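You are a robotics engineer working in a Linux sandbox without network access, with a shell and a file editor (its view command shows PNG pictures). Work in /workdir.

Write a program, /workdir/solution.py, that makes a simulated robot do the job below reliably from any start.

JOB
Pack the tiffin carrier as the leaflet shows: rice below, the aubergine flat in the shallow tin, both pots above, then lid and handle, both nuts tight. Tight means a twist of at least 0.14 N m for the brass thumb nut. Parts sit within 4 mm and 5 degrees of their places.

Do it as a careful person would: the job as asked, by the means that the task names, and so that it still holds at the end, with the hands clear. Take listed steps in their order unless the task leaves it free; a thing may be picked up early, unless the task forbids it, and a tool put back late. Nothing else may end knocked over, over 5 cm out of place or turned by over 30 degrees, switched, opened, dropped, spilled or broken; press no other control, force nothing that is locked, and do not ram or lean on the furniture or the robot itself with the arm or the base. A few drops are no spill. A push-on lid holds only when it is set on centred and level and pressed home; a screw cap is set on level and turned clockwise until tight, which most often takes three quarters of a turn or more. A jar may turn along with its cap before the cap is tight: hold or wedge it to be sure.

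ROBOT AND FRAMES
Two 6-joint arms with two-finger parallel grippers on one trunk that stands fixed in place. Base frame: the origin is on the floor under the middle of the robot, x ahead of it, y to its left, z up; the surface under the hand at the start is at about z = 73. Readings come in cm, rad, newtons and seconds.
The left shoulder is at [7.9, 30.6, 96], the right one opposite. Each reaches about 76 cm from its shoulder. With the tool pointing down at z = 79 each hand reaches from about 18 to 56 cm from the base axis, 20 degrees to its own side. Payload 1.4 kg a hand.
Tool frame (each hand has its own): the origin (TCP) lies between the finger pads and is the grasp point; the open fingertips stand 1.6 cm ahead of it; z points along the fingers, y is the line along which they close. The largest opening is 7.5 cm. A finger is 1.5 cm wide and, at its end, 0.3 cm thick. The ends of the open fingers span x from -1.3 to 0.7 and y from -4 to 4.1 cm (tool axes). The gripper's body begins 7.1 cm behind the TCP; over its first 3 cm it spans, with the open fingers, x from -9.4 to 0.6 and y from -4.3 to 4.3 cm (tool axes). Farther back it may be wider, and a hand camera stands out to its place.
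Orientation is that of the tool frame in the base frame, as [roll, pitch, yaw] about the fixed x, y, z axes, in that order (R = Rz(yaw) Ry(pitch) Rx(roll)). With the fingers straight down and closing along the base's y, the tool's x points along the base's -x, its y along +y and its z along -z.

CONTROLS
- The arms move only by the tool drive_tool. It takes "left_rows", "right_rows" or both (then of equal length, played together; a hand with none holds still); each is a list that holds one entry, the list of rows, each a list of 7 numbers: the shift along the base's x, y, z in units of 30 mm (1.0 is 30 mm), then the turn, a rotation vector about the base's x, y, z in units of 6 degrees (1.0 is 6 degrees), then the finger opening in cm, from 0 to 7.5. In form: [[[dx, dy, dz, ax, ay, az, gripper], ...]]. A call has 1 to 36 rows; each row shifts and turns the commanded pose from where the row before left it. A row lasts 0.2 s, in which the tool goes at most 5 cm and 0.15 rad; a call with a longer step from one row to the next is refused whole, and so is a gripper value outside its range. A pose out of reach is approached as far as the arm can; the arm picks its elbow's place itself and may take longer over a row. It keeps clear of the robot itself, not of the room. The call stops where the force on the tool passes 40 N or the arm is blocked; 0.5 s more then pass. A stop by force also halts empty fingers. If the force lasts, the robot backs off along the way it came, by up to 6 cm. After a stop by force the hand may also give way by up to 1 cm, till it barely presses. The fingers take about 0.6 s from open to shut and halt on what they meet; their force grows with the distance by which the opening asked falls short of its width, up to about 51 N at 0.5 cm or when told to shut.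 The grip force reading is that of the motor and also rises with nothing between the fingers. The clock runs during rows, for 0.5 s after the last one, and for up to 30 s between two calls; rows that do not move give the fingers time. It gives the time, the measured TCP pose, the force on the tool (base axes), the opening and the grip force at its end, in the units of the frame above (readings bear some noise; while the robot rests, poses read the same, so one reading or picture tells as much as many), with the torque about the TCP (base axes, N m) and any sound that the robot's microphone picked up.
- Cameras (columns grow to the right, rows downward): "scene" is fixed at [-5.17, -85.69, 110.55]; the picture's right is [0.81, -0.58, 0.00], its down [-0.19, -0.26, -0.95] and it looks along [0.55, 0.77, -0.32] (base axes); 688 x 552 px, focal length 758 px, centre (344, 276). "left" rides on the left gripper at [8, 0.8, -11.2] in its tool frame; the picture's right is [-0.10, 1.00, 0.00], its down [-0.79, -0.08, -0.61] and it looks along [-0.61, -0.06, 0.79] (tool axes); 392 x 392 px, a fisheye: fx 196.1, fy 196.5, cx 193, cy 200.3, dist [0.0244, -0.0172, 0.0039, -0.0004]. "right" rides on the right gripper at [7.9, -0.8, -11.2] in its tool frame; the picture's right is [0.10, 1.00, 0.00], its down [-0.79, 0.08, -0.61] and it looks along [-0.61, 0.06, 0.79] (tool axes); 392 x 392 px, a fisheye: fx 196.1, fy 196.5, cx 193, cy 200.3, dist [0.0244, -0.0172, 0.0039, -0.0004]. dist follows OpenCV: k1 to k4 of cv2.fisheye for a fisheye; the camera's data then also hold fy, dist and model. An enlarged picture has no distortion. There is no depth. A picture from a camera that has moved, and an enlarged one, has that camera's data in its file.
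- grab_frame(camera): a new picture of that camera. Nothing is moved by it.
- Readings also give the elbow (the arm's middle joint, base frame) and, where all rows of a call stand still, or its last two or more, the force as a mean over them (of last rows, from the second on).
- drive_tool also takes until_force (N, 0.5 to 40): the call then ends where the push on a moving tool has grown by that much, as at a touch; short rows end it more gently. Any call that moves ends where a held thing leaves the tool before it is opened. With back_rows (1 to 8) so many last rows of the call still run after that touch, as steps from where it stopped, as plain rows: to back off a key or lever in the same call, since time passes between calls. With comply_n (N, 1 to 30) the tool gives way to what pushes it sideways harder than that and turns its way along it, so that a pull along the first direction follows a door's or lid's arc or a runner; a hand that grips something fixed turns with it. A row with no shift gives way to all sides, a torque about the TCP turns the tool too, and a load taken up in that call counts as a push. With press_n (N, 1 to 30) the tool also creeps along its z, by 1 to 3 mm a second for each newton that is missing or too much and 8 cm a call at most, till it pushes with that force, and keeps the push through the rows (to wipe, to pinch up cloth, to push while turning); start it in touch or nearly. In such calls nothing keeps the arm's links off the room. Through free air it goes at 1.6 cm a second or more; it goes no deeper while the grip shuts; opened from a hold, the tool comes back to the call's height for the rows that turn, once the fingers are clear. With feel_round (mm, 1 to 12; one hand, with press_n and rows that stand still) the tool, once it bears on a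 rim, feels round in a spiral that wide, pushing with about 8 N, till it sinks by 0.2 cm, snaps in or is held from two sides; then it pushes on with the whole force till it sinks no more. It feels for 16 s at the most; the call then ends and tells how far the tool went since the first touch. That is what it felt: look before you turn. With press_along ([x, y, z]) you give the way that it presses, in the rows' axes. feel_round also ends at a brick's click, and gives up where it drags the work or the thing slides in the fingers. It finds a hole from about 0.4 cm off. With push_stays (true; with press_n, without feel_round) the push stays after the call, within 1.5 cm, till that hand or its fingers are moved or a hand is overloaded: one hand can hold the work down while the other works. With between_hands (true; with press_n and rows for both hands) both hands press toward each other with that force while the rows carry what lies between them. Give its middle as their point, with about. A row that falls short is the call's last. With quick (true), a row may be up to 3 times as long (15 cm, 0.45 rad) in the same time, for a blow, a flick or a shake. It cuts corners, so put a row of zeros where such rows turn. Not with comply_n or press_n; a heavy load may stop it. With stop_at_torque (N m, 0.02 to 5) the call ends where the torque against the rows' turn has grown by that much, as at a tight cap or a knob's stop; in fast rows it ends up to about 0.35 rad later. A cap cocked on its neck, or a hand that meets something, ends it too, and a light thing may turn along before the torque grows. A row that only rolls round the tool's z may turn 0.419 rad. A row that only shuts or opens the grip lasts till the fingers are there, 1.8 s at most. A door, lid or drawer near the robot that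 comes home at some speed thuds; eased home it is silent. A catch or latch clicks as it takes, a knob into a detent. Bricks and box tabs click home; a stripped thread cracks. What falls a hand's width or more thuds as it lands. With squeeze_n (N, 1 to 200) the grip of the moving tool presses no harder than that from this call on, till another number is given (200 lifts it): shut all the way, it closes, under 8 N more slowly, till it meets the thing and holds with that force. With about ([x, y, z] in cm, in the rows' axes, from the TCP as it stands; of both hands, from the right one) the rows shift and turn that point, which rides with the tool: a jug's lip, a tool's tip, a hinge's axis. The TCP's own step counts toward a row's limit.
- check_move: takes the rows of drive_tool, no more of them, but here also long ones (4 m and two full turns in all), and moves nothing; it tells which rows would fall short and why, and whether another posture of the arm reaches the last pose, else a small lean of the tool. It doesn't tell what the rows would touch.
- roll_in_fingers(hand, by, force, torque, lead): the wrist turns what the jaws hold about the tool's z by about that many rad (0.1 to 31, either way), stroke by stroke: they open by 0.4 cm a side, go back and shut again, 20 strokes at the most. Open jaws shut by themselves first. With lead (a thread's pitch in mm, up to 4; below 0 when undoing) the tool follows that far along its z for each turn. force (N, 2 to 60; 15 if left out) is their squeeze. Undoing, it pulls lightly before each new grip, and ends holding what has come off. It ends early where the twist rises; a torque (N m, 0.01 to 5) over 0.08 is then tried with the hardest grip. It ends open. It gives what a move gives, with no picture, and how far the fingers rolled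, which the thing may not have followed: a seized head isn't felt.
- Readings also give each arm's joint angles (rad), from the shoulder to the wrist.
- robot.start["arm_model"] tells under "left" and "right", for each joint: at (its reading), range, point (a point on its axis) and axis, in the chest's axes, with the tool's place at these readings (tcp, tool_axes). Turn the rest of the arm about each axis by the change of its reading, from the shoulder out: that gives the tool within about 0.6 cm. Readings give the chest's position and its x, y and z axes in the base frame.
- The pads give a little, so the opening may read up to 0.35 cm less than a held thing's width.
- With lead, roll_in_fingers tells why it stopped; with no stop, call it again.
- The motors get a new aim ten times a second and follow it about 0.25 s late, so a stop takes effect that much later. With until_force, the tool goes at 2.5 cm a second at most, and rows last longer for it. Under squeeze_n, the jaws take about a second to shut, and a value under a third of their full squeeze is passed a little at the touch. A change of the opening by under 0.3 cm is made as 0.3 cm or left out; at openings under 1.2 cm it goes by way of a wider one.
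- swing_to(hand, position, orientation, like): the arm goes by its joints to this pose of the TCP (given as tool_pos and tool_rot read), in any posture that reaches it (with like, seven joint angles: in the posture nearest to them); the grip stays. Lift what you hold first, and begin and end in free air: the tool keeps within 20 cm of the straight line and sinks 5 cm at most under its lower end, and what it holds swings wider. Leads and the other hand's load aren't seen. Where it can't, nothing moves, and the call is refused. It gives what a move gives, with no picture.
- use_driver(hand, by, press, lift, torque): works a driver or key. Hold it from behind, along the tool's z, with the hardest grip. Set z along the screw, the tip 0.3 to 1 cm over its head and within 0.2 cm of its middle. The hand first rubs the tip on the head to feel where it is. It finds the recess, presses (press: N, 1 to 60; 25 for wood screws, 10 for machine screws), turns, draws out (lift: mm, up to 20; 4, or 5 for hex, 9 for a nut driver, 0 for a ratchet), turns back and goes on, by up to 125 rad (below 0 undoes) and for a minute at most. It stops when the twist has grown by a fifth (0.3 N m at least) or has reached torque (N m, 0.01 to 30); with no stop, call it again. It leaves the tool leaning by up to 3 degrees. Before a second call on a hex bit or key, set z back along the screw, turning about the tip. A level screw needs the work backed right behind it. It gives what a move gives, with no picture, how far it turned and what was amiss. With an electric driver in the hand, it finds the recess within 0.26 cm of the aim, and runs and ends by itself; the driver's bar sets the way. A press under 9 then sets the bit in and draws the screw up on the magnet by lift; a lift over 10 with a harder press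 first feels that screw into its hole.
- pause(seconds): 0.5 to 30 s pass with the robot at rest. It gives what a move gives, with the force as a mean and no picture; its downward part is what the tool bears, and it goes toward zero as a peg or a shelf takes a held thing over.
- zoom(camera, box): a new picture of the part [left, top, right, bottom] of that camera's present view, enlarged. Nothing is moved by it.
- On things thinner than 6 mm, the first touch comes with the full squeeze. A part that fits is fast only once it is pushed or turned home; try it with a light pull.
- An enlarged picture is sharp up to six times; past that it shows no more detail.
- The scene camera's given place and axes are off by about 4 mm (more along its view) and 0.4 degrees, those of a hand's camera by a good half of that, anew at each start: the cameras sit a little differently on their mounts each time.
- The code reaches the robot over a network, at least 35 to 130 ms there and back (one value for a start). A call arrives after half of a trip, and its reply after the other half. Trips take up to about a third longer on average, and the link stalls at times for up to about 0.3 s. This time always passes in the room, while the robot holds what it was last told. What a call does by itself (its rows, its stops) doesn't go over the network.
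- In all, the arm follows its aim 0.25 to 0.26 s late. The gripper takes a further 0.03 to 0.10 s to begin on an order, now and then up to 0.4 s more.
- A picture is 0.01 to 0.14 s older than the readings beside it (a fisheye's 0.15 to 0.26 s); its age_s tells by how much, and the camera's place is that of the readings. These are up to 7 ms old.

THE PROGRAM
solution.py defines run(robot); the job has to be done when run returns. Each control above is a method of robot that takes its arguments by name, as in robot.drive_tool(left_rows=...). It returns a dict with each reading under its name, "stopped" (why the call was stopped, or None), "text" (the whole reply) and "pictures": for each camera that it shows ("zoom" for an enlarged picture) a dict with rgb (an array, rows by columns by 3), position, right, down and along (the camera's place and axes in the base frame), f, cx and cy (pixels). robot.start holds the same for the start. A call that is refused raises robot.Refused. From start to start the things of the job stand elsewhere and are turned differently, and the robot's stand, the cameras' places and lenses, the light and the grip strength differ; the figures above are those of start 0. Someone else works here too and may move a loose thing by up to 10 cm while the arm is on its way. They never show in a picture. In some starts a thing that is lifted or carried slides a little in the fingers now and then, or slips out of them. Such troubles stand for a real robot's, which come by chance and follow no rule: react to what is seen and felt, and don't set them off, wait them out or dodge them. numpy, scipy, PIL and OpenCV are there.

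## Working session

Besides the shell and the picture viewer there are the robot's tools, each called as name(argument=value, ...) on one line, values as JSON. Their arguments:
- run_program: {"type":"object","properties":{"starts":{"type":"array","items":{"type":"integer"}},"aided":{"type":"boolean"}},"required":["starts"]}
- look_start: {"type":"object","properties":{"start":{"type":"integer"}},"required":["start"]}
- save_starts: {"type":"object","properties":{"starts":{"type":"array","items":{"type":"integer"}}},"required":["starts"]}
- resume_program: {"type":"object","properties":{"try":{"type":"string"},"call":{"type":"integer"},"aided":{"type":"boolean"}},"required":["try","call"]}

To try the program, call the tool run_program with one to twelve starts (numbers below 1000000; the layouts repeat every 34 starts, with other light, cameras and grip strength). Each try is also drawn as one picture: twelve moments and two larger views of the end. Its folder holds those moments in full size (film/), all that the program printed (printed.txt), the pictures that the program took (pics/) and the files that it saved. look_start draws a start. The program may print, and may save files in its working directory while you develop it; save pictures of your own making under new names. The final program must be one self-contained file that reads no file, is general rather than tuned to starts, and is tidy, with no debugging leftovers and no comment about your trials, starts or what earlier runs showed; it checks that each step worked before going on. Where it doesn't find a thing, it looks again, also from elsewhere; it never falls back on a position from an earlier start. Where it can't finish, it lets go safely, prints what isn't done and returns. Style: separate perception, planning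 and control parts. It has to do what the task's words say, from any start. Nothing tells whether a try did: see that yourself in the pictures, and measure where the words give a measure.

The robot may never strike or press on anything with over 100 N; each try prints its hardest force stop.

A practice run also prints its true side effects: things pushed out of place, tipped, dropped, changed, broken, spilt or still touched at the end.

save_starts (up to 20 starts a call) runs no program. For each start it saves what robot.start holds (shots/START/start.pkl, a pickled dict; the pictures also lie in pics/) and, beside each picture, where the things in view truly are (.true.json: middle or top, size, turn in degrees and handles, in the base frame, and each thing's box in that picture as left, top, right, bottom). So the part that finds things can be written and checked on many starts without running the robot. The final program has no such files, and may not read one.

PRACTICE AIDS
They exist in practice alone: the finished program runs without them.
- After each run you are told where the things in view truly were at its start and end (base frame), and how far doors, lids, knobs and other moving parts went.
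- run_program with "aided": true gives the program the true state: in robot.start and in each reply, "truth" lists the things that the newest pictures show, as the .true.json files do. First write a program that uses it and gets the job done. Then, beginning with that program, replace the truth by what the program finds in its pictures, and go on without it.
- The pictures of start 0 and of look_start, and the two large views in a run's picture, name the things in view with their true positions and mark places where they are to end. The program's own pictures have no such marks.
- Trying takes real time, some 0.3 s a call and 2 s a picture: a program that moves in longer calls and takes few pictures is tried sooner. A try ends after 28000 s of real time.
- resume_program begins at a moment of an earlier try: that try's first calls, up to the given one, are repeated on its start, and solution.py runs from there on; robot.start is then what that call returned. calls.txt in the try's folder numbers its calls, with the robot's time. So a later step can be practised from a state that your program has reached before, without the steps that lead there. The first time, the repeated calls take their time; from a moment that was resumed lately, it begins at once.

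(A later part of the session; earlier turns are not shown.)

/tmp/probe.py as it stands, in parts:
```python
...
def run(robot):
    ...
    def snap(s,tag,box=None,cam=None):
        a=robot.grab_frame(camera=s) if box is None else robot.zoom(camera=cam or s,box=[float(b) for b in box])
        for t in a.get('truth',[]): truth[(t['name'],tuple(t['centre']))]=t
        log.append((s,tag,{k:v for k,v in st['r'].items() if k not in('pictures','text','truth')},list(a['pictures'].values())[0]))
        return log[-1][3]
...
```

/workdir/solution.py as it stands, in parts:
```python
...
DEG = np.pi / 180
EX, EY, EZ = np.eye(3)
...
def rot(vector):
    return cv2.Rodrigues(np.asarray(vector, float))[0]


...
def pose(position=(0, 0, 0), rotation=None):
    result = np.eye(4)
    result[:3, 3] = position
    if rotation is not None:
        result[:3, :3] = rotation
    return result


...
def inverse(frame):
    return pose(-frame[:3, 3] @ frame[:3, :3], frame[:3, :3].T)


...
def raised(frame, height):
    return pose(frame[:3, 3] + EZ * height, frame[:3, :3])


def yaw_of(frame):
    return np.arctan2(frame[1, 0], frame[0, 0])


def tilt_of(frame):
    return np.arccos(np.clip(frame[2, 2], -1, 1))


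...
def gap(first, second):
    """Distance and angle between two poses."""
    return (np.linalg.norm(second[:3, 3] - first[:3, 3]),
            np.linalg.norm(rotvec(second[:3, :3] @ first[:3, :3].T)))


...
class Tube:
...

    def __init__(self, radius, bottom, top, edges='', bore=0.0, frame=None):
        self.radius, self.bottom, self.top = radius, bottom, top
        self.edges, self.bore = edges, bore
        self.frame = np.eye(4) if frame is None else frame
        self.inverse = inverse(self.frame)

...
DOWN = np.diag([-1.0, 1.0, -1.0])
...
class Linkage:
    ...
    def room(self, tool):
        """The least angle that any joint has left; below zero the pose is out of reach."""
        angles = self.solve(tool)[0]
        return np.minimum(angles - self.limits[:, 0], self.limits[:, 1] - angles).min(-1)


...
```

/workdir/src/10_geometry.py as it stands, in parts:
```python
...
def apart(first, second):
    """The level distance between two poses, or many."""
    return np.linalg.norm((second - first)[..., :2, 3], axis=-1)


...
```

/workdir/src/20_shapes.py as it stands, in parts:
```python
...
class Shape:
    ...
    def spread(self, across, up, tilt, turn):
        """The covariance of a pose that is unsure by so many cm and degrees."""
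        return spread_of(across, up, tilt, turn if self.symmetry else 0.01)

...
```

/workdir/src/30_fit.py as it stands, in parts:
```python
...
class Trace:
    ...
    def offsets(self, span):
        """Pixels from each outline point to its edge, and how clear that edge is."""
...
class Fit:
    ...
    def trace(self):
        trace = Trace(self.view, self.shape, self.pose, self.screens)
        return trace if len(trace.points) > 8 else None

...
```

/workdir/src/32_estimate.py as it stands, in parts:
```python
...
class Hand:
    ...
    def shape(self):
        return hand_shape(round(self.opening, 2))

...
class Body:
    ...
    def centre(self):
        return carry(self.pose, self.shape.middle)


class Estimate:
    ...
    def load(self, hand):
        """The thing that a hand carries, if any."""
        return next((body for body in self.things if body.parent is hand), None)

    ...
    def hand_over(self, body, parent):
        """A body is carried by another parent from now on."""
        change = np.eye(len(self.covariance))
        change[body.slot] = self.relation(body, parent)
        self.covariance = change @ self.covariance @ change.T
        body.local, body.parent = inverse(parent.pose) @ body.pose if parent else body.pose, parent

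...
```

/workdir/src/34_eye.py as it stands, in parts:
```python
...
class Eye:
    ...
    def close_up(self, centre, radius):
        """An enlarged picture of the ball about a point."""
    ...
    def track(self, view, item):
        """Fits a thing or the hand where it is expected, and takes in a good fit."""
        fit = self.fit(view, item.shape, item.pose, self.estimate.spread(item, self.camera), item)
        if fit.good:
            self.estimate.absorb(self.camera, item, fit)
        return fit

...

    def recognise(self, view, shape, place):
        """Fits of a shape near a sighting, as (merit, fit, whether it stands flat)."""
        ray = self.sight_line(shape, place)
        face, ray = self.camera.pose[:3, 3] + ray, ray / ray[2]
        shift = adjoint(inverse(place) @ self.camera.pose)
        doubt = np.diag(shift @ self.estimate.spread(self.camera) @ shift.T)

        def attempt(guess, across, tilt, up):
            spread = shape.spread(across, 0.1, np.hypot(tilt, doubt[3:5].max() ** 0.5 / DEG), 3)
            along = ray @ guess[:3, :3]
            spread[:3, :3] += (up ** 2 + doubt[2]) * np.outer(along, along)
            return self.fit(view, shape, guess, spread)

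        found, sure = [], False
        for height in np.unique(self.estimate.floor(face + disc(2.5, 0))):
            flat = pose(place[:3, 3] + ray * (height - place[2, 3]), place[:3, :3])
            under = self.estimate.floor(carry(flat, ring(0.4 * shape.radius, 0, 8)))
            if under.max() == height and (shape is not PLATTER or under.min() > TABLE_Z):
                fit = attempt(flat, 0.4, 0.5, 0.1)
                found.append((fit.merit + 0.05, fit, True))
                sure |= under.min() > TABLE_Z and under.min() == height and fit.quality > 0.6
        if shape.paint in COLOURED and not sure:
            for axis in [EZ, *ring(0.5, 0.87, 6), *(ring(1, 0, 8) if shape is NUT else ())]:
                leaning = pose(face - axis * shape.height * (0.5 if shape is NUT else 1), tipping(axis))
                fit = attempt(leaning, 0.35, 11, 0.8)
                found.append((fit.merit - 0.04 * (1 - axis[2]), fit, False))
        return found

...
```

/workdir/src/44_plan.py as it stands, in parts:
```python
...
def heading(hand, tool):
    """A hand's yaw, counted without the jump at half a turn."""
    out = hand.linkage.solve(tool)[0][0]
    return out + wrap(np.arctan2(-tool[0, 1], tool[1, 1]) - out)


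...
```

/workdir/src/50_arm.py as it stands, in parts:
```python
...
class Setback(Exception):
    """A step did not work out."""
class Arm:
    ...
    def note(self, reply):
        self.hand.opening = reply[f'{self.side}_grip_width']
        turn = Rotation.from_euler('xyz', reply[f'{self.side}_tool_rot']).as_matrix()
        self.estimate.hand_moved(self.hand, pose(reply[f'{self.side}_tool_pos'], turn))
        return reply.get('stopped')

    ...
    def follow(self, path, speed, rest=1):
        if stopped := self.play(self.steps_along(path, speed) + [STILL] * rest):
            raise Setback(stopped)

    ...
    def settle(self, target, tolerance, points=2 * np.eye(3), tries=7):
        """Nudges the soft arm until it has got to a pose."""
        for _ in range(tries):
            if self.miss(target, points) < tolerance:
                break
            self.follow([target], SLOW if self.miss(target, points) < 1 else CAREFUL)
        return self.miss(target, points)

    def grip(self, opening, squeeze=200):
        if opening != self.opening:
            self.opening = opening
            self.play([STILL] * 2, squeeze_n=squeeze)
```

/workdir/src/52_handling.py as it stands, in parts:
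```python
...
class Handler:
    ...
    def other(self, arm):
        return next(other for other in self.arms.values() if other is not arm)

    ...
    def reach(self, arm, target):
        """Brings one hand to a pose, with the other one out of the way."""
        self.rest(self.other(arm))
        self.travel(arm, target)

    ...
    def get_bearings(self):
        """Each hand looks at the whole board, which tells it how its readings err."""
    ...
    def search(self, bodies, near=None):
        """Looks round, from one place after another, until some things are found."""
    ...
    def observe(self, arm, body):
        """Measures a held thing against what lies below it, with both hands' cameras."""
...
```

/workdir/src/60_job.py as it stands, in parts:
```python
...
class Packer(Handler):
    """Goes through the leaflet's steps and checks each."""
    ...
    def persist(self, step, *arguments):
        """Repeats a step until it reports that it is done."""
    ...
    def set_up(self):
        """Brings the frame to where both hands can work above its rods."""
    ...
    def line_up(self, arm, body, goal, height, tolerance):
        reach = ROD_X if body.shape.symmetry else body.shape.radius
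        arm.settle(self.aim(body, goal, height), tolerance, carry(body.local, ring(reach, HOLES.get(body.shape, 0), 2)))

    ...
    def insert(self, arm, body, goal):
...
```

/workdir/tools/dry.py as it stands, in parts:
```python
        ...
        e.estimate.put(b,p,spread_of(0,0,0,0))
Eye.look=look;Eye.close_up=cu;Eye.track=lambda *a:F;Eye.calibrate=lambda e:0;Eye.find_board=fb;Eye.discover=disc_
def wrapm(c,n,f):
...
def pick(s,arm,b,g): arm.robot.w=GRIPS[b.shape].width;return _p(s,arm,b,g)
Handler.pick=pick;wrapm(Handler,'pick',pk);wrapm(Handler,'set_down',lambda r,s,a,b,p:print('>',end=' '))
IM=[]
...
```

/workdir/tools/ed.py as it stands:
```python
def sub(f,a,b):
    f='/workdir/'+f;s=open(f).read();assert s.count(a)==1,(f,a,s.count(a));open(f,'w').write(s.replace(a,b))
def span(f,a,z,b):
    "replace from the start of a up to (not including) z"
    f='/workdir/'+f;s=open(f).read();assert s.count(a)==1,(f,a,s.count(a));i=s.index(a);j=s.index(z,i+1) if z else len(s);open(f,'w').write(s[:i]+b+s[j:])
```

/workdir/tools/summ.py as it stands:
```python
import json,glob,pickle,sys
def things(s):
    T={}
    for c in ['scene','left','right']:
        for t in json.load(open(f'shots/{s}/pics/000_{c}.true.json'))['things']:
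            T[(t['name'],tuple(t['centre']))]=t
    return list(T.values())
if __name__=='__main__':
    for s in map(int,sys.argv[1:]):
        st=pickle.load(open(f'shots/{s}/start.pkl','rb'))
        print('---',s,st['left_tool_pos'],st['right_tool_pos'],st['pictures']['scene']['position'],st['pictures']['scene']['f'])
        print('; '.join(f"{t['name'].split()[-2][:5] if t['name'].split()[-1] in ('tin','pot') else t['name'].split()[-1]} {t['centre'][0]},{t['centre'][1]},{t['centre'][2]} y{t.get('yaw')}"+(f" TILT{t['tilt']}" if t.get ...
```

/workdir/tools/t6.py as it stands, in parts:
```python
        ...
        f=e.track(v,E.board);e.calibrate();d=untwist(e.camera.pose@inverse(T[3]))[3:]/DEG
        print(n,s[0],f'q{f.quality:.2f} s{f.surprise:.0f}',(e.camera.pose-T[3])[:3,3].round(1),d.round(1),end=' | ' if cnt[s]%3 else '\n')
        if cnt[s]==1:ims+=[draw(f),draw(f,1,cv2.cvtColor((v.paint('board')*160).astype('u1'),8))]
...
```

```bash
cd /workdir; cat > src/90_dev.py <<'E'


# ---- development only ----
import os, sys, time, pickle, threading, traceback, re
np.set_printoptions(suppress=True, linewidth=220, precision=2)
class D: t0 = time.time(); log = None; n = 0; pic = 0; t = 0; truth = []; im = None; view = None; pk = None
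_SH = {'frame':FRAME,'rice':RICE_TIN,'shallow':SHALLOW_TIN,'deep':DEEP_TIN,'round':ROUND,'dal':DAL_POT,'chutney':CHUTNEY_POT,'lid':LID,'bar':BAR,'nut':NUT,'platter':PLATTER,'board':BOARD}
def _nm(s): return next((k for k in _SH if _SH[k] is s), 'frame' if s.paint == 'any' else 'hand')
def L(*a): print(f'[c{D.n} p{D.pic} t{D.t:.0f} w{time.time()-D.t0:.0f} u{time.process_time():.0f}]', *a, file=D.log, flush=True)
def l(*a): print('   ', *a, file=D.log, flush=True)
class Proxy:
    def __init__(s, r): s.r = r; s.start = r.start; s.Refused = r.Refused; s.f = open('calls.pkl', 'wb'); pickle.dump(r.start, s.f)
    def __getattr__(s, n):
        def call(**k):
            x = getattr(s.r, n)(**k); D.n += 1; D.t = x.get('t', D.t); D.last = x; y = dict(x)
            if x.get('pictures'):
                _flush(); D.pic += 1; D.truth = x.get('truth') or []
                y['pictures'] = {c: dict(p, rgb=cv2.imencode('.png', np.asarray(p['rgb']))[1]) for c, p in x['pictures'].items()}
            pickle.dump((n, k, y), s.f); s.f.flush()
            if x.get('stopped'): L('STOPPED', n, x['stopped'])
            if re.search('sound|thud|heard|click', x.get('text', '')): L('SOUND', [q for q in x['text'].split('\n') if re.search('sound|thud|heard|click', q)])
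            return x
        return call
def _flush():
    if D.im is not None: cv2.imwrite(f'dbg/{D.pic:03d}.jpg', D.im); l(f'p{D.pic}', D.line); D.im = None
def _draw(f, tag=''):
    if D.im is None: D.im = cv2.resize((255*(f.view.rgb[..., ::-1]/255)**.75).astype('u1'), None, fx=1.5, fy=1.5, interpolation=cv2.INTER_CUBIC); D.line = ''
    tr = f.trace()
    if tr:
        d, w = tr.offsets(2.5)
        for u, a, b in zip(tr.pixels, d, w):
            cv2.circle(D.im, tuple((((u+.5)*1.5-.5)*16).round().astype(int).tolist()), 13, ((255,255,0) if f.good else (0,255,255)) if b > 0 and abs(a) < 1.5 else (255,0,255), -1, cv2.LINE_AA, 4)
        D.line += f"{tag}{_nm(f.shape)[:4]}{'' if f.good else '!'} {f.quality*100:.0f}" + (f"s{f.surprise:.0f}" if f.surprise > 9 else '') + (f"v{f.share*100:.0f}p{f.painted*100:.0f}" if not f.good or tag else '') + ' '
def _wrap(c, n, pre=None, post=None):
    if not hasattr(c, n): return
    o = getattr(c, n)
    def g(*a, **k):
        if pre: pre(*a, **k)
        r = o(*a, **k)
        if post: post(r, *a, **k)
        return r
    setattr(c, n, g)
def _true(b):
    T = D.truth['things'] if isinstance(D.truth, dict) else D.truth
    return min([t for t in T if _nm(b.shape) in t['name'].split()], key=lambda t: np.linalg.norm(t['centre']-b.centre), default=None)
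def _abs(b):
    t = _true(b)
    return f"{_nm(b.shape)} {b.centre.round(1)} t{tilt_of(b.pose)/DEG:.0f}" + (f" err{(b.centre-t['centre']).round(1)} T{t.get('tilt')}" if t else '')
def _rel(s, b):
    if b is s.carrier or apart(b.pose, s.carrier.pose) > 12: return _abs(b)
    e = inverse(s.carrier.pose) @ b.pose; t, f = _true(b), _true(s.carrier)
    out = f"{_nm(b.shape)} rel {e[:3,3]} ax{(e[:2,2]/DEG).round(1)} y{(yaw_of(e)/DEG+90)%180-90:.1f} sd{np.sqrt(np.diag(s.estimate.spread(b,s.carrier)))[:3]}"
    if t and f: out += f" TRUE {(np.subtract(t['centre'], f['centre'])+EZ*8.6) @ s.carrier.pose[:3,:3]-e[:3,2]*b.shape.height/2} t{t['tilt']} y{(t['yaw']-f['yaw']+90)%180-90} F{f['centre']} {f['yaw']} {f['tilt']}"
    return out
_wrap(Eye, 'track', post=lambda f, *a: _draw(f))
_wrap(Eye, 'recognise', post=lambda r, *a: r and _draw(max(r, key=lambda x: x[0])[1], '?'))
def _d0(e, *a): D.miss = e.estimate.missing
def _d1(r, e, *a): L('discover', e.hand.side, '; '.join(_abs(b) for b in D.miss if b.known), '| missing', [_nm(b.shape) for b in e.estimate.missing])
_wrap(Eye, 'discover', _d0, _d1)
def _s0(*a, **k): D.ms = []
_wrap(Arm, 'settle', _s0, lambda r, a, t, tol, *x, **k: l(f'settle({tol})', ' '.join(f'{m:.2f}' for m, _ in itertools.groupby(D.ms))))
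_wrap(Arm, 'miss', post=lambda r, *a: getattr(D, 'ms', []).append(r))
_wrap(Arm, 'grip', post=lambda r, a, o, *x: o < 1 and l('grip', a.side, o, '->', a.hand.opening, D.last.get(a.side+'_grip_force')))
def _hp(a, t): return f"{a.side} {t[:3,3].round(1)} hd{heading(a.hand,t)/DEG:.0f} ln{np.arcsin(-t[2,0])/DEG:.0f} room{a.hand.room(t):.2f}"
_wrap(Handler, 'travel', post=lambda r, s, a, t: l('went', _hp(a, t), 'off', np.round(gap(a.hand.pose, t), 2)))
_wrap(Handler, 'pick', lambda s, a, b, g: L('PICK', b.name, _hp(a, b.pose @ g)))
_wrap(Handler, 'confirm', post=lambda r, s, a, b: L('confirm', _abs(b)))
_wrap(Handler, 'observe', post=lambda r, s, a, b, *x, **k: L('obs', _rel(s, b)))
_wrap(Handler, 'set_down', lambda s, a, b, p: L('SET DOWN', b.name, p[:3, 3]))
_wrap(Handler, 'release', lambda s, a, b, *x: L('release', _rel(s, b).split('TRUE')[0]))
_wrap(Packer, 'insert', lambda s, a, b, g: L('INSERT', b.name, _hp(a, s.aim(b, g, 0))), lambda r, s, a, b, g: L('DONE', b.name))
_wrap(Planner, 'site', post=lambda r, *a: L('SITE', None if r[0] is None else (r[0][:2, 3], round(yaw_of(r[0])/DEG)), [b.name for b in r[1]]))
_wrap(Packer, '__init__', post=lambda r, s, *a: setattr(D, 'pk', s))
Setback.__init__ = lambda s, m: (Exception.__init__(s, m), L('SETBACK', m))[0]
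class _P(pickle.Pickler):
    def persistent_id(s, o):
        if isinstance(o, Proxy): return 'robot'
        if isinstance(o, type) and globals().get(o.__name__) is o: return 'G' + o.__name__
        if isinstance(o, Shape): return next((k for k in _SH if _SH[k] is o), None)
class _U(pickle.Unpickler):
    def persistent_load(s, k): return D.robot if k == 'robot' else globals()[k[1:]] if k[0] == 'G' else _SH[k]
def _save(s, *a):
    for x in s.arms.values(): x.eye.view.layers.clear()
    with open(f'state_{D.n}.pkl', 'wb') as f: _P(f).dump(s)
    L('STEP', a[0].__name__, [_nm(x) for x in a if isinstance(x, Shape)])
_wrap(Packer, 'persist', _save)
_run = run
def run(robot):
    w = threading.Timer(WATCHDOG, lambda: (L('WATCHDOG'), os._exit(3))); w.daemon = True; w.start()
    os.makedirs('dbg', exist_ok=True); D.log = open('log.txt', 'w'); D.robot = Proxy(robot)
    m = re.search(r'start(\d+)', os.getcwd()); D.start = int(m.group(1)) if m else -1
    try: (PROBES.get(D.start) or PROBES.get('all') or _run)(D.robot)
    except Exception: L(traceback.format_exc()); print('CRASH', traceback.format_exc()[-400:])
    _flush(); L('END'); w.cancel()
PROBES = {}
E
cat > tools/build.sh <<'E'
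#!/bin/bash
# build.sh final | build.sh WATCHDOG_SECONDS [probe.py]
cd /workdir; cat src/[0-8]*.py > solution.py
if [ "$1" != final ]; then cat src/90_dev.py >> solution.py; echo "WATCHDOG = $1" >> solution.py; [ -n "$2" ] && cat $2 >> solution.py; fi
python3 -c "import solution" && wc -l solution.py; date
E
chmod +x tools/build.sh; mkdir -p probes; cat > probes/nut1.py <<'E'
_ins = Packer.insert
def _insert(s, arm, body, goal):
    if body.shape is not NUT: return _ins(s, arm, body, goal)
    rise = OVER_RODS - goal[2, 3]; entry = ROD_HEIGHT - goal[2, 3]
    s.reach(arm, s.aim(body, goal, rise)); s.observe(arm, body)
    for h, t in ((1.0, .15), (.4, .08)): s.line_up(arm, body, goal, entry + h, t); s.observe(arm, body)
    s.line_up(arm, body, goal, entry + .2, .05)
    arm.follow([s.aim(body, goal, entry - .5)], SLOW / 2, rest=2); s.observe(arm, body)
    oe = s.other(arm).eye
    for by in (1.0, 6.3, 31, 31, 31, 31):
        L('before', D.robot.pause(seconds=.5)[arm.side + '_joint angles'])
        r = D.robot.roll_in_fingers(hand=arm.side, by=by, force=15, lead=1, torque=0.2); arm.note(r)
        L('ROLL', by, [q for q in r['text'].split('\n') if not q.startswith((s.other(arm).side, 'chest'))], list(r))
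        oe.track(oe.close_up(body.centre, 4), s.carrier); L(_true(body), _true(s.carrier))
        if r['stopped'] or 'tight' in r['text']: break
    s.estimate.hand_over(body, None); arm.grip(4); arm.follow([raised(arm.hand.pose, 5)], SLOW)
Packer.insert = _insert
def _nut(robot):
    p = Packer(robot); p.get_bearings(); p.search([p.carrier, *p.loose]); p.set_up()
    p.persist(p.pack, NUT, LEAFLET[-1][2])
PROBES[26] = _nut
ATTEMPTS = 3
E
tools/build.sh 900 probes/nut1.py; df -h /workdir | tail -1
cat > tools/smoke.py <<'E'
# runs solution.py on a mock robot that replays start pictures: catches crashes only
import sys,os,pickle,numpy as np,signal
sys.path.insert(0,'/workdir');import solution as S
from scipy.spatial.transform import Rotation as Ro
class Mock:
    class Refused(Exception):pass
    def __init__(s,n): s.start=pickle.load(open(f'/workdir/shots/{n}/start.pkl','rb'));s.r=dict(s.start);s.r.pop('pictures');s.p=0
    def T(s,r,side): return S.pose(r[side+'_tool_pos'],Ro.from_euler('xyz',r[side+'_tool_rot']).as_matrix())
    def drive_tool(s,**k):
        for side in S.SIDES:
            if side+'_rows' in k:
                T=s.T(s.r,side)
                for r in k[side+'_rows'][0]:T[:3,3]+=np.array(r[:3])*3;T[:3,:3]=S.rot(np.radians(r[3:6])*6)@T[:3,:3]
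                s.r=dict(s.r);s.r[side+'_tool_pos']=T[:3,3];s.r[side+'_tool_rot']=Ro.from_matrix(T[:3,:3]).as_euler('xyz')
        return s.r
    def grab_frame(s,camera,box=0):
        s.p+=1
        if s.p>25:raise SystemExit('ok')
        return {'pictures':{'zoom' if box else camera:s.start['pictures'][camera]}}
    zoom=grab_frame
signal.alarm(200);os.makedirs('/tmp/sm',exist_ok=True);os.chdir('/tmp/sm');S.run(Mock(int(sys.argv[1])))
E
python3 tools/smoke.py 12; cut -c1-220 /tmp/sm/log.txt | head -50
```

```text
2075 solution.py
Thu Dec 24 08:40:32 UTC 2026
/dev/vda        252G  1.9G   80G   3% /
    went left [ 32.  10. 100.] hd0 ln9 room0.22 off [0. 0.]
    went left [40. 16. 99.] hd-74 ln6 room0.17 off [35.85  0.15]
    p1 hand 87 boar 71 
    went left [ 27.  30. 100.] hd-0 ln-0 room0.17 off [68.38  1.36]
    p2 boar 72 hand 87 
    went right [ 32. -10. 100.] hd-0 ln9 room0.22 off [0. 0.]
    p3 boar 73 hand 87 
    went right [ 40. -16.  99.] hd74 ln6 room0.14 off [4.54 0.15]
    p4 boar 79 hand 91 
    went right [ 27. -30. 100.] hd0 ln-0 room0.17 off [13.35  1.3 ]
    p5 boar 72 hand 91 
    went right [ 27. -30. 100.] hd0 ln-0 room0.17 off [20.78  1.3 ]
    p6 boar 72 hand 93 
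    went left [40.  28.  99.5] hd-0 ln15 room0.42 off [84.11  1.38]
    p7 boar 72 
    p8 boar 72 
    p9 ?roun 89v100p100 ?dal! 56s17v100p43 ?chut! 67s25v100p0 
    p10 ?roun 76v100p60 ?dal 58s9v89p56 ?chut! 52v94p0 
    p11 ?lid 56v100p100 ?fram 46v100p100 ?shal 77v100p36 ?rice 65s14v100p63 ?deep 65s15v100p29 
    p13 ?roun 85v100p98 ?dal 61s21v100p66 ?chut! 59v100p0 
    p14 ?roun 75v100p60 ?dal 58v89p55 ?chut! 57s12v95p0 
    p15 ?bar 82v100p99 
    p16 ?roun 75v100p60 ?nut! 39v100p100 
[c27 p17 t0 w5 u6] discover left round [43.5 42.  73.8] t39; round [35.  41.8 73.9] t32; lid [40.  19.9 75.6] t0; bar [27.8 16.7 76.7] t0 | missing ['platter', 'frame', 'rice', 'shallow', 'round', 'deep', 'dal', 'chutney
    went left [ 27.  30. 100.] hd-0 ln-0 room0.15 off [106.59   1.47]
    p17 ?roun 75v100p60 ?dal 60s11v88p57 ?chut! 62s19v100p0 ?nut! 41v100p94 
    went right [ 40.  -22.   99.5] hd-0 ln15 room0.40 off [35.3   1.29]
    p18 boar 78 bar 82 lid 58 
    p19 boar 70 bar 72 lid! 26v100p60 
    p20 ?lid 80v100p100 ?fram! 20s9v100p100 ?shal! 35v100p31 ?rice! 27v100p44 ?deep! 29v100p30 
    p21 ?nut 58v100p100 ?roun! 35s15v100p29 
    p22 ?rice 71s10v100p74 ?deep 66v100p25 ?fram! 35s11v94p100 ?shal 66v100p26 
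    p23 ?fram! 41v47p100 ?shal 59v82p41 ?deep 77v79p32 
    p24 ?fram! 41v47p100 ?shal 59v82p41 ?deep 77v79p32 ok
```

run_program(starts=[26,12,0,1], aided=true)

```text
start 26: the program ran to its end; ended at 119 s after 85 calls; force stops 0; side effects: none; picture: runs/008_start26/film.png
truly, at the start (base frame, cm): tiffin frame middle [46.3, -6.6, 82.8], turned -90.0 degrees; rice tin middle [51.9, 13.9, 76.6], turned -90.0 degrees; shallow tin middle [34.9, 12.0, 75.7], turned -90.0 degrees; deep tin middle [51.6, -26.6, 76.6], turned -90.0 degrees; golden aubergine round middle [35.6, 25.8, 75.6], turned 25.0 degrees; golden aubergine round middle [38.7, 33.9, 74.7], turned 4.0 degrees; golden aubergine round middle [46.1, 27.6, 75.6], turned 110.0 degrees; dal pot middle [58.7, -45.1, 75.9], turned -159.0 degrees; chutney pot middle [29.4, -46.6, 75.6], turned -147.0 degrees; tiffin lid middle [27.9, -22.9, 75.5], turned 131.0 degrees; handle bar middle [25.1, 11.6, 76.7], turned -94.0 degrees; brass thumb nut middle [39.7, -44.8, 75.0], turned -79.0 degrees; brass thumb nut middle [26.8, -38.5, 75.0], turned -107.0 degrees; green styling board middle [41.3, -6.5, 73.6], turned -90.0 degrees; long platter middle [38.1, 27.7, 74.5], turned -90.0 degrees
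truly, at the end (base frame, cm): tiffin frame middle [46.3, -6.6, 82.8], turned -90.0 degrees; rice tin middle [51.9, 13.9, 76.6], turned -90.0 degrees; shallow tin middle [34.9, 12.0, 75.7], turned -90.0 degrees; deep tin middle [51.6, -26.6, 76.6], turned -90.0 degrees; golden aubergine round middle [35.6, 25.8, 75.6], turned 25.0 degrees; golden aubergine round middle [38.7, 33.9, 74.7], turned 4.0 degrees; golden aubergine round middle [46.1, 27.6, 75.6], turned 110.0 degrees; dal pot middle [58.7, -45.1, 75.9], turned -159.0 degrees; chutney pot middle [29.4, -46.6, 75.6], turned -147.0 degrees; tiffin lid middle [27.9, -22.9, 75.5], turned 131.0 degrees; handle bar middle [25.1, 11.6, 76.7], turned -94.0 degrees; brass thumb nut middle [39.7, -44.8, 75.0], turned -79.0 degrees; brass thumb nut middle [26.8, -38.5, 75.0], turned -107.0 degrees; long platter middle [38.1, 27.7, 74.5], turned -90.0 degrees; red towel middle [57.1, 42.8, 75.5], its own corners [[66.4, 35.6, 73.1], [55.7, 44.8, 73.1], [52.1, 36.2, 73.1], [65.2, 47.2, 73.1]], 21% lying open
Trying again: no grip suits the aubergine round
Trying again: no grip suits the aubergine round
Trying again: no grip suits the aubergine round
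CRASH                                                                          ~~~~~~~~^^
  File "solution.py", line 1858, in set_up
    self.persist(self.clear_away, body, site)
    ~~~~~~~~~~~~^^^^^^^^^^^^^^^^^^^^^^^^^^^^^
  File "solution.py", line 1996, in g
    r = o(*a, **k)
  File "solution.py", line 1846, in persist
    raise Setback(reason)
<run_path>.Setback: no grip suits the aubergine round

start 12: the program ran to its end; ended at 317 s after 305 calls; force stops 0; side effects: none; picture: runs/008_start12/film.png
truly, at the start (base frame, cm): tiffin frame middle [51.3, 3.0, 82.8], turned -90.0 degrees; rice tin middle [56.8, 23.5, 76.6], turned -90.0 degrees; shallow tin middle [39.8, 21.5, 75.7], turned -90.0 degrees; deep tin middle [56.8, -17.0, 76.6], turned -90.0 degrees; golden aubergine round middle [34.7, 41.8, 75.3], turned -173.0 degrees; golden aubergine round middle [43.0, 42.2, 75.1], turned -7.0 degrees; golden aubergine round middle [50.8, 37.2, 75.6], turned 110.0 degrees; dal pot middle [64.2, -33.5, 75.9], turned 49.0 degrees; chutney pot middle [39.6, -36.8, 75.7], turned 42.0 degrees; tiffin lid middle [39.3, -14.5, 75.5], turned -90.0 degrees; handle bar middle [29.0, 16.6, 76.7], turned -90.0 degrees; brass thumb nut middle [52.5, -37.8, 73.8], turned -153.0 degrees; brass thumb nut middle [28.9, -13.1, 75.0], turned -116.0 degrees; long platter middle [42.8, 37.2, 74.5], turned -90.0 degrees; green styling board middle [46.3, 3.0, 73.6], turned -90.0 degrees; red towel middle [62.1, 52.8, 75.5], its own corners [[71.4, 45.6, 73.1], [60.7, 54.8, 73.1], [57.1, 46.2, 73.1], [70.1, 57.3, 73.1]], 21% lying open
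truly, at the end (base frame, cm): tiffin frame middle [33.2, 0.4, 82.8], turned -112.0 degrees; rice tin middle [33.1, 0.4, 77.1], turned -112.0 degrees; shallow tin middle [33.1, 0.3, 81.0], turned -112.0 degrees; deep tin middle [56.8, -17.0, 76.6], turned -90.0 degrees; golden aubergine round middle [34.8, 2.8, 80.7], turned -50.0 degrees; golden aubergine round middle [43.0, 42.2, 75.1], turned -7.0 degrees; golden aubergine round middle [30.1, 1.4, 80.7], turned 72.0 degrees; dal pot middle [64.2, -33.5, 75.9], turned 49.0 degrees; chutney pot middle [39.6, -36.8, 75.7], turned 42.0 degrees; tiffin lid middle [39.3, -14.5, 75.5], turned -90.0 degrees; handle bar middle [29.0, 16.6, 76.7], turned -90.0 degrees; brass thumb nut middle [52.5, -37.8, 73.8], turned -153.0 degrees; brass thumb nut middle [28.9, -13.1, 75.0], turned -116.0 degrees; long platter middle [42.8, 37.2, 74.5], turned -90.0 degrees; green styling board middle [46.3, 3.0, 73.6], turned -90.0 degrees
Trying again: the fingers did not get round the frame
Trying again: the aubergine round does not sit right
Trying again: the fingers did not get round the aubergine round
Trying again: the aubergine round has left the fingers
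Gave up (the aubergine round has left the fingers). Not done: aubergine round, aubergine round, deep tin, dal pot, chutney pot, lid, handle, nut, nut.

start 0: the program ran to its end; ended at 193 s after 180 calls; force stops 1, the hardest at 40 N; side effects: none; picture: runs/008_start0/film.png
truly, at the start (base frame, cm): tiffin frame middle [46.3, -7.0, 82.8], turned -90.0 degrees; rice tin middle [51.8, 13.5, 76.6], turned -90.0 degrees; shallow tin middle [34.8, 11.5, 75.7], turned -90.0 degrees; deep tin middle [51.8, -27.0, 76.6], turned -90.0 degrees; golden aubergine round middle [37.3, 30.4, 75.6], turned 106.0 degrees; golden aubergine round middle [23.9, 7.7, 75.0], turned -149.0 degrees; golden aubergine round middle [45.9, 27.2, 75.6], turned 110.0 degrees; dal pot middle [50.5, -45.2, 75.9], turned -111.0 degrees; chutney pot middle [36.7, -47.8, 75.4], turned -48.0 degrees; tiffin lid middle [35.2, -33.3, 75.5], turned 0.0 degrees; handle bar middle [24.6, -8.5, 76.7], turned 87.0 degrees; brass thumb nut middle [24.7, -23.7, 75.0], turned 75.0 degrees; brass thumb nut middle [25.4, -35.5, 75.0], turned 18.0 degrees; long platter middle [37.8, 27.2, 74.5], turned -90.0 degrees; green styling board middle [41.3, -7.0, 73.6], turned -90.0 degrees; red towel middle [57.1, 42.8, 75.5], its own corners [[66.4, 35.6, 73.1], [55.7, 44.8, 73.1], [52.1, 36.2, 73.1], [65.2, 47.2, 73.1]], 21% lying open
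truly, at the end (base frame, cm): tiffin frame middle [26.3, -27.2, 83.9], turned -147.0 degrees; rice tin middle [51.8, 13.5, 76.6], turned -90.0 degrees; shallow tin middle [34.8, 11.5, 75.7], turned -90.0 degrees; deep tin middle [51.8, -27.0, 76.6], turned -90.0 degrees; golden aubergine round middle [37.3, 30.4, 75.6], turned 107.0 degrees; golden aubergine round middle [23.9, 7.7, 75.0], turned -149.0 degrees; golden aubergine round middle [45.9, 27.2, 75.6], turned 110.0 degrees; dal pot middle [50.5, -45.2, 75.9], turned -111.0 degrees; chutney pot middle [36.7, -47.8, 75.4], turned -48.0 degrees; tiffin lid middle [36.2, -34.0, 75.5], turned -2.0 degrees; handle bar middle [24.2, -9.5, 76.7], turned 86.0 degrees; brass thumb nut middle [25.4, -35.5, 75.0], turned 18.0 degrees; long platter middle [37.8, 27.2, 74.5], turned -90.0 degrees; red towel middle [57.1, 42.8, 75.5], its own corners [[66.4, 35.6, 73.1], [55.7, 44.8, 73.1], [52.1, 36.2, 73.1], [65.2, 47.2, 73.1]], 21% lying open; green styling board middle [41.3, -7.0, 73.6], turned -90.0 degrees
Trying again: stopped in row 4 (right hand): the force on the tool passed its limit at 40 N (the readings are from after the stop); the commanded pose is now the measured one
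Trying again: the frame has left the fingers
Trying again: the frame has left the fingers
Gave up (the frame has left the fingers). Not done: rice tin, shallow tin, aubergine round, aubergine round, aubergine round, deep tin, dal pot, chutney pot, lid, handle, nut, nut.

start 1: the program did not end by itself; ended at 543 s after 475 calls; force stops 0; side effects: none; picture: runs/008_start1/film.png
truly, at the start (base frame, cm): tiffin frame middle [56.3, 8.0, 82.8], turned -90.0 degrees; rice tin middle [61.8, 28.5, 76.6], turned -90.0 degrees; shallow tin middle [37.3, 25.5, 75.7], turned 46.0 degrees; deep tin middle [61.8, -12.0, 76.6], turned -90.0 degrees; golden aubergine round middle [34.8, 45.5, 75.5], turned -146.0 degrees; golden aubergine round middle [47.5, 44.8, 75.6], turned -90.0 degrees; golden aubergine round middle [55.9, 42.2, 75.6], turned 110.0 degrees; dal pot middle [65.0, -34.8, 74.7], turned 7.0 degrees; chutney pot middle [47.9, -25.4, 75.9], turned -164.0 degrees; tiffin lid middle [44.3, -9.5, 75.5], turned -90.0 degrees; handle bar middle [38.2, 6.0, 76.7], turned -123.0 degrees; brass thumb nut middle [36.8, -24.8, 75.0], turned -16.0 degrees; brass thumb nut middle [54.4, -24.6, 75.0], turned -178.0 degrees; long platter middle [47.8, 42.2, 74.5], turned -90.0 degrees; dish cloth middle [7.9, -77.9, 91.1], its own corners [[23.2, -61.8, 91.1], [-7.1, -62.6, 91.1], [-6.8, -93.0, 91.1], [23.4, -92.2, 91.1]], 100% lying open
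truly, at the end (base frame, cm): tiffin frame middle [39.9, 6.1, 82.8], turned -121.0 degrees; rice tin middle [40.0, 6.1, 77.1], turned -121.0 degrees; shallow tin middle [39.9, 6.0, 81.0], turned -120.0 degrees; deep tin middle [61.8, -12.0, 76.6], turned -90.0 degrees; golden aubergine round middle [34.8, 45.5, 75.5], turned -146.0 degrees; golden aubergine round middle [36.8, 8.0, 82.0], turned -133.0 degrees; golden aubergine round middle [55.9, 42.2, 75.6], turned 110.0 degrees; dal pot middle [65.0, -34.8, 74.7], turned 7.0 degrees; chutney pot middle [47.9, -25.4, 75.9], turned -164.0 degrees; tiffin lid middle [44.3, -9.5, 75.5], turned -90.0 degrees; handle bar middle [41.9, 36.4, 76.7], turned 0.0 degrees; brass thumb nut middle [36.8, -24.8, 75.0], turned -16.0 degrees; brass thumb nut middle [54.4, -24.6, 75.0], turned -178.0 degrees; long platter middle [47.8, 42.2, 74.5], turned -90.0 degrees; green styling board middle [51.3, 8.0, 73.6], turned -90.0 degrees
Trying again: the shallow tin does not sit right
Trying again: the aubergine round does not sit right
Trying again: the aubergine round is not where it was
```

```bash
cd /workdir
cut -c1-330 runs/008_start12/log.txt | head -150 | sed 's/  */ /g'
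```

```text
 went left [ 32. 10. 100.] hd0 ln9 room0.22 off [0.27 0.01]
 went left [40. 16. 99.] hd-74 ln6 room0.13 off [0.3 0.02]
 p1 hand 88 boar 78 
 went left [ 27. 30. 100.] hd-0 ln-0 room0.13 off [0.3 0.03]
 p2 boar 65 hand 90 
 went right [ 32. -10. 100.] hd-0 ln9 room0.22 off [0.41 0.02]
 p3 boar 70 hand 88 
 went right [ 40. -16. 99.] hd74 ln6 room0.13 off [0.33 0.03]
 p4 boar 70 hand 94 
 went right [ 27. -30. 100.] hd0 ln-0 room0.13 off [0.2 0.03]
 p5 boar 69 hand 89 
 went left [40. 28. 99.5] hd0 ln32 room0.77 off [0.76 0.02]
 p6 boar 81s45 hand 85 
 p7 boar 50 
 p8 ?roun 83v100p100 ?dal! 27v100p62 ?chut! 40s16v100p0 
 p9 ?fram 78v100p100 ?lid! 35v100p100 ?shal! 35v100p78 ?rice! 24s12v100p23 ?deep! 23s20v100p72 ?bar! 16v100p100 
 p10 ?lid 44v100p100 ?shal 80v100p86 ?rice! 42s35v98p26 ?deep! 38s56v100p80 
 p12 ?rice 83v100p100 ?lid! 37v100p99 ?deep 78v100p0 
 p13 ?nut 58v100p96 ?roun 87v100p100 
 p15 ?roun 61v100p89 ?dal! 27v100p47 ?chut! 30s11v100p4 
 p16 ?bar! 29v98p100 
 p18 ?bar! 28v91p100 
 p19 ?lid! 21s11v100p100 
 p20 ?lid! 20v96p96 
[c30 p21 t27 w62 u6] discover left frame [50.8 3.7 82.8] t0 err[-0.5 0.7 0. ] T0; rice [56.2 24.3 76.6] t0 err[-0.6 0.8 -0. ] T0; shallow [39.2 22.3 75.7] t0 err[-0.6 0.8 -0. ] T0; round [42.3 42.8 74.5] t50 err[-0.7 0.6 -0.6] T35; round [34.3 42.8 74.8] t31 err[-0.4 1. -0.5] T29; round [50.8 38.2 75.1] t0 err[ 0. 1. 
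 went left [ 27. 30. 100.] hd-0 ln-0 room0.13 off [0.63 0.03]
 p21 ?lid! 17v95p97 
 went right [ 40. -28. 99.5] hd30 ln32 room0.72 off [0.32 0.03]
 p22 boar 77 fram 71 shal 78s14 rice 75 
 p23 boar 62 fram 68 shal 62 rice 64s19 
 p24 ?dal 76v100p100 ?chut! 75v100p0 
 p25 ?lid 90v100p100 ?deep! 15v98p60 
 p26 ?chut 54s17v100p100 
 p27 ?nut 80v100p93 
 p28 ?deep 84v100p82 ?bar! 28v100p92 
 p29 ?nut 73v100p82 
[c42 p31 t38 w80 u9] discover right deep [ 56.6 -17. 76.6] t0 err[-0.2 0. 0. ] T0; dal [ 64.4 -33.4 75.9] t0 err[ 0.2 0.1 -0. ] T0; chutney [ 40.3 -37.4 74.1] t23 err[ 0.7 -0.6 -1.6] T27; lid [ 39.2 -14.4 75.5] t0 err[-0.1 0.1 0. ] T0; nut [ 28.6 -13.3 75. ] t0 err[-0.3 -0.2 -0. ] T0; nut [ 52.6 -37.9 73.8] t0 err[ 
 went right [ 27. -30. 100.] hd0 ln-0 room0.17 off [0.41 0.03]
 p31 ?bar! 34v100p100 
 p32 boar 81 fram 75 deep 76 lid 88 shal 70s18 rice 62s10 chut! 40s11v86p73 
 p33 ?bar! 38v66p100 
[c46 p34 t43 w87 u10] discover right chutney [ 40.3 -37.1 75. ] t26 err[ 0.7 -0.3 -0.7] T27 | missing ['platter', 'bar']
 went left [40. 10. 99.5] hd-60 ln32 room0.67 off [0.4 0.02]
 p34 ?chut 65s20v86p100 
 p35 boar 90 fram 70 shal 84 rice 74 deep 64s19 lid 80s10 
 p38 ?bar! 30v100p100 
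[c52 p39 t48 w96 u11] discover left | missing ['platter', 'bar']
 went left [28. 46. 99.5] hd0 ln15 room0.35 off [0.43 0.02]
 p39 ?bar! 31v100p100 
 p40 boar 82 fram 69 shal 73s10 rice 74 deep 57 lid 73 
[c56 p42 t53 w103 u12] discover left bar [28.8 16.6 76.6] t0 err[-0.2 -0. -0.1] T0 | missing ['platter']
[c56 p42 t53 w105 u14] SITE (array([34.3 , 1.02]), 91) []
[c56 p42 t53 w105 u14] STEP move_frame []
[c56 p42 t53 w105 u14] PICK frame left [50.8 11. 89.1] hd-30 ln22 room0.64
 went right [ 34. -29. 99.5] hd60 ln32 room0.45 off [0.31 0.03]
 p42 ?bar 81v100p91 
 went left [50.8 11. 93.6] hd-30 ln22 room0.47 off [0.34 0.01]
 settle(0.5) 0.24
 p43 boar 85 fram 66 deep 67 lid 89 bar 53 shal 76 rice 66 chut 57s20 
 p44 boar 91 fram 72 shal 90 rice 71 deep 67s10 lid 81 
[c62 p45 t66 w119 u15] confirm frame [51.2 3.3 82.9] t0 err[-0.1 0.3 0.1] T0
 settle(0.5) 0.19
 p45 fram 76 
 p46 boar 75 fram 72 shal 89 rice 71 deep 69 lid 81 
[c64 p47 t66 w120 u15] confirm frame [51.2 3.3 82.9] t0 err[-0.1 0.3 0.1] T0
 settle(0.15) 0.12
 settle(0.08) 0.18 0.10 0.29 0.42
[c68 p47 t71 w125 u15] SETBACK the fingers did not get round the frame
[c68 p47 t71 w125 u15] PICK frame left [50.8 10.9 89.1] hd-29 ln22 room0.63
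 went left [50.8 10.9 93.6] hd-29 ln22 room0.46 off [0.27 0. ]
 settle(0.5) 0.27
 p47 fram 80 
 p48 boar 92 fram 70 shal 90 rice 73 deep 69 lid 81 
[c71 p49 t73 w129 u16] confirm frame [51.2 3.3 82.9] t0 err[-0.1 0.3 0.1] T0
 settle(0.5) 0.32
 p49 fram 76 
 p50 boar 84 fram 70 shal 90 rice 73 deep 70 lid 82 
[c73 p51 t73 w131 u16] confirm frame [51.2 3.3 82.9] t0 err[-0.1 0.3 0.1] T0
 settle(0.15) 0.28 0.08
 settle(0.08) 0.16 0.15 0.09 0.23
 grip left 0.0 -> 0.53 55.1
[c80 p51 t83 w140 u16] SET DOWN frame [34.3 1.02 74.17]
 went left [34. 8.5 91. ] hd-30 ln22 room0.87 off [0.59 0.03]
 p51 fram 77 
 p52 boar 87 fram 76s13 bar 68 shal 80 rice 70 deep 59 lid 78 
 p53 fram 80 
[c84 p54 t86 w146 u16] obs frame [33.2 1.9 84.4] t4 err[-0.1 0.1 0.2] T5
 settle(0.25) 0.95 0.27 0.14
[c87 p54 t91 w153 u16] release frame [34.5 1.1 83. ] t1 err[ 1.2 -0.7 -1.2] T5
 p54 fram 76 
 p55 boar 90 fram 74 bar 74 shal 76 rice 72s10 deep 62 lid 81 
[c91 p56 t94 w160 u17] confirm frame [33.7 1.3 82.9] t0 err[0.1 0.1 0.1] T0
[c91 p56 t94 w160 u17] STEP pack ['rice']
[c91 p56 t94 w160 u17] PICK rice tin left [50.4 24.6 79.2] hd-89 ln22 room0.54
 went left [50.4 24.6 83.7] hd-89 ln22 room0.51 off [0.28 0.02]
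 settle(0.5) 0.19
 p56 fram 80 
 p57 boar 53 rice 80 shal 81 fram 76 bar 74 deep 70 roun! 46v19p40 
[c95 p58 t99 w167 u17] confirm rice [56.6 24.1 76.6] t0 err[-0.2 0.6 0. ] T0
 settle(0.5) 0.95 0.24
 p58 rice 81 
 p59 boar 45 rice 75 shal 81 fram 75 bar 75 roun! 41v23p27 lid 77 
[c98 p60 t101 w171 u18] confirm rice [56.6 24.1 76.6] t0 err[-0.2 0.6 0. ] T0
 settle(0.15) 0.29 0.06
 settle(0.08) 0.08 0.14 0.06
 grip left 0.0 -> 0.3 55.4
[c104 p60 t109 w180 u18] INSERT rice tin left [27.6 2.3 79.5] hd-93 ln22 room0.93
 went left [27.6 2.3 97.5] hd-93 ln22 room0.50 off [0.59 0.02]
 p60 rice 82 
 p61 boar 87 rice 75 fram 76 bar 87 deep 78 
 p62 rice 73 fram 83 
[c108 p63 t114 w191 u18] obs rice rel [ 0.34 0.1 18.73] ax[-0.7 0.1] y-0.2 sd[0.03 0.03 0.04] TRUE [ 0.3 0.01 18.7 ] t1 y0.0 F[33.6, 1.2, 82.8] -93.0 0
 settle(0.2) 0.42 0.19
 settle(0.15) 1.33 0.04
 p63 rice 64 fram 81 
 p64 boar 91 fram 72 rice 73 bar 80 deep 75 
 p65 rice 70 fram 82 
[c113 p66 t118 w197 u19] obs rice rel [ 0.09 -0.07 15.03] ax[-0.3 0.2] y0.2 sd[0.03 0.02 0.03] TRUE [ 0.09 -0.09 15.1 ] t1 y0.0 F[33.6, 1.2, 82.8] -93.0 0
 settle(0.08) 0.31 0.09 0.03
 p66 rice 66 fram 84 
 p67 boar 91 fram 84 rice 74 bar 84 deep 79 
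 p68 rice 70 fram 93 
[c118 p69 t120 w203 u19] obs rice rel [-0.07 0.06 14.34] ax[ 0. -0.] y0.1 sd[0.03 0.02 0.03] TRUE [-0.14 0.02 14.3 ] t0 y0.0 F[33.6, 1.2, 82.8] -93.0 0
 settle(0.06) 0.14 0.05
 p69 rice 55 fram 83 
 p70 boar 89 fram 66 rice 70 bar 88 deep 73 
 p71 rice 69 fram 69 
[c123 p72 t124 w211 u19] obs rice rel [-0.07 0.08 12.54] ax[ 0.1 -0. ] y0.0 sd[0.03 0.02 0.02] TRUE [-0.04 0.11 12.6 ] t0 y0.0 F[33.6, 1.2, 82.8] -93.0 0
 p72 rice 60 fram 81 
 p73 boar 97 fram 77 bar 91 rice 75 deep 66 lid 60 
 p74 rice 71 fram 77 
[c127 p75 t128 w221 u20] obs rice rel [0.09 0.09 1.11] ax[-0.1 0.1] y0.1 sd[0.02 0.02 0.02] TRUE [0.09 0.1 1.2 ] t0 y0.0 F[33.6, 1.2, 82.8] -93.0 0
 settle(0.12) 0.18 0.08
[c129 p75 t130 w224 u20] release rice rel [0.05 0.01 0.37] ax[-0.1 -0.2] y0.0 sd[0.09 0.08 0.07] 
 grip left 0.95 -> 0.99 0.4
 p75 rice 79 fram 74 
 p76 boar 93 fram 72 bar 95 rice 70 deep 70 lid 82 
 p77 rice 72 fram 78 
[c134 p78 t134 w232 u20] obs rice rel [ 0.02 -0.11 0.43] ax[-0.1 -0. ] y0.1 sd[0.02 0.02 0.02] TRUE [ 0. -0.1 0.5] t0 y0.0 F[33.6, 1.2, 82.8] -93.0 0
[c134 p78 t134 w232 u20] DONE rice tin
[c134 p78 t134 w232 u20] STEP pack ['shallow']
[c134 p78 t134 w232 u20] PICK shallow tin left [33.5 22.2 76.8] hd-89 ln11 room0.77
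 went left [33.5 22.2 81.3] hd-89 ln11 room0.77 off [0.38 0.01]
 settle(0.5) 0.25
 p78 rice 78s11 fram 78 
 p79 boar 97 shal 83 bar 81 fram 76 deep 68 
[c138 p80 t140 w239 u21] confirm shallow [39.6 21.7 75.7] t0 err[-0.2 0.2 -0. ] T0
 settle(0.5) 0.88 0.17
 p80 shal 81 
 p81 boar 96 shal 81 bar 83s10 fram 68 deep 68 
```

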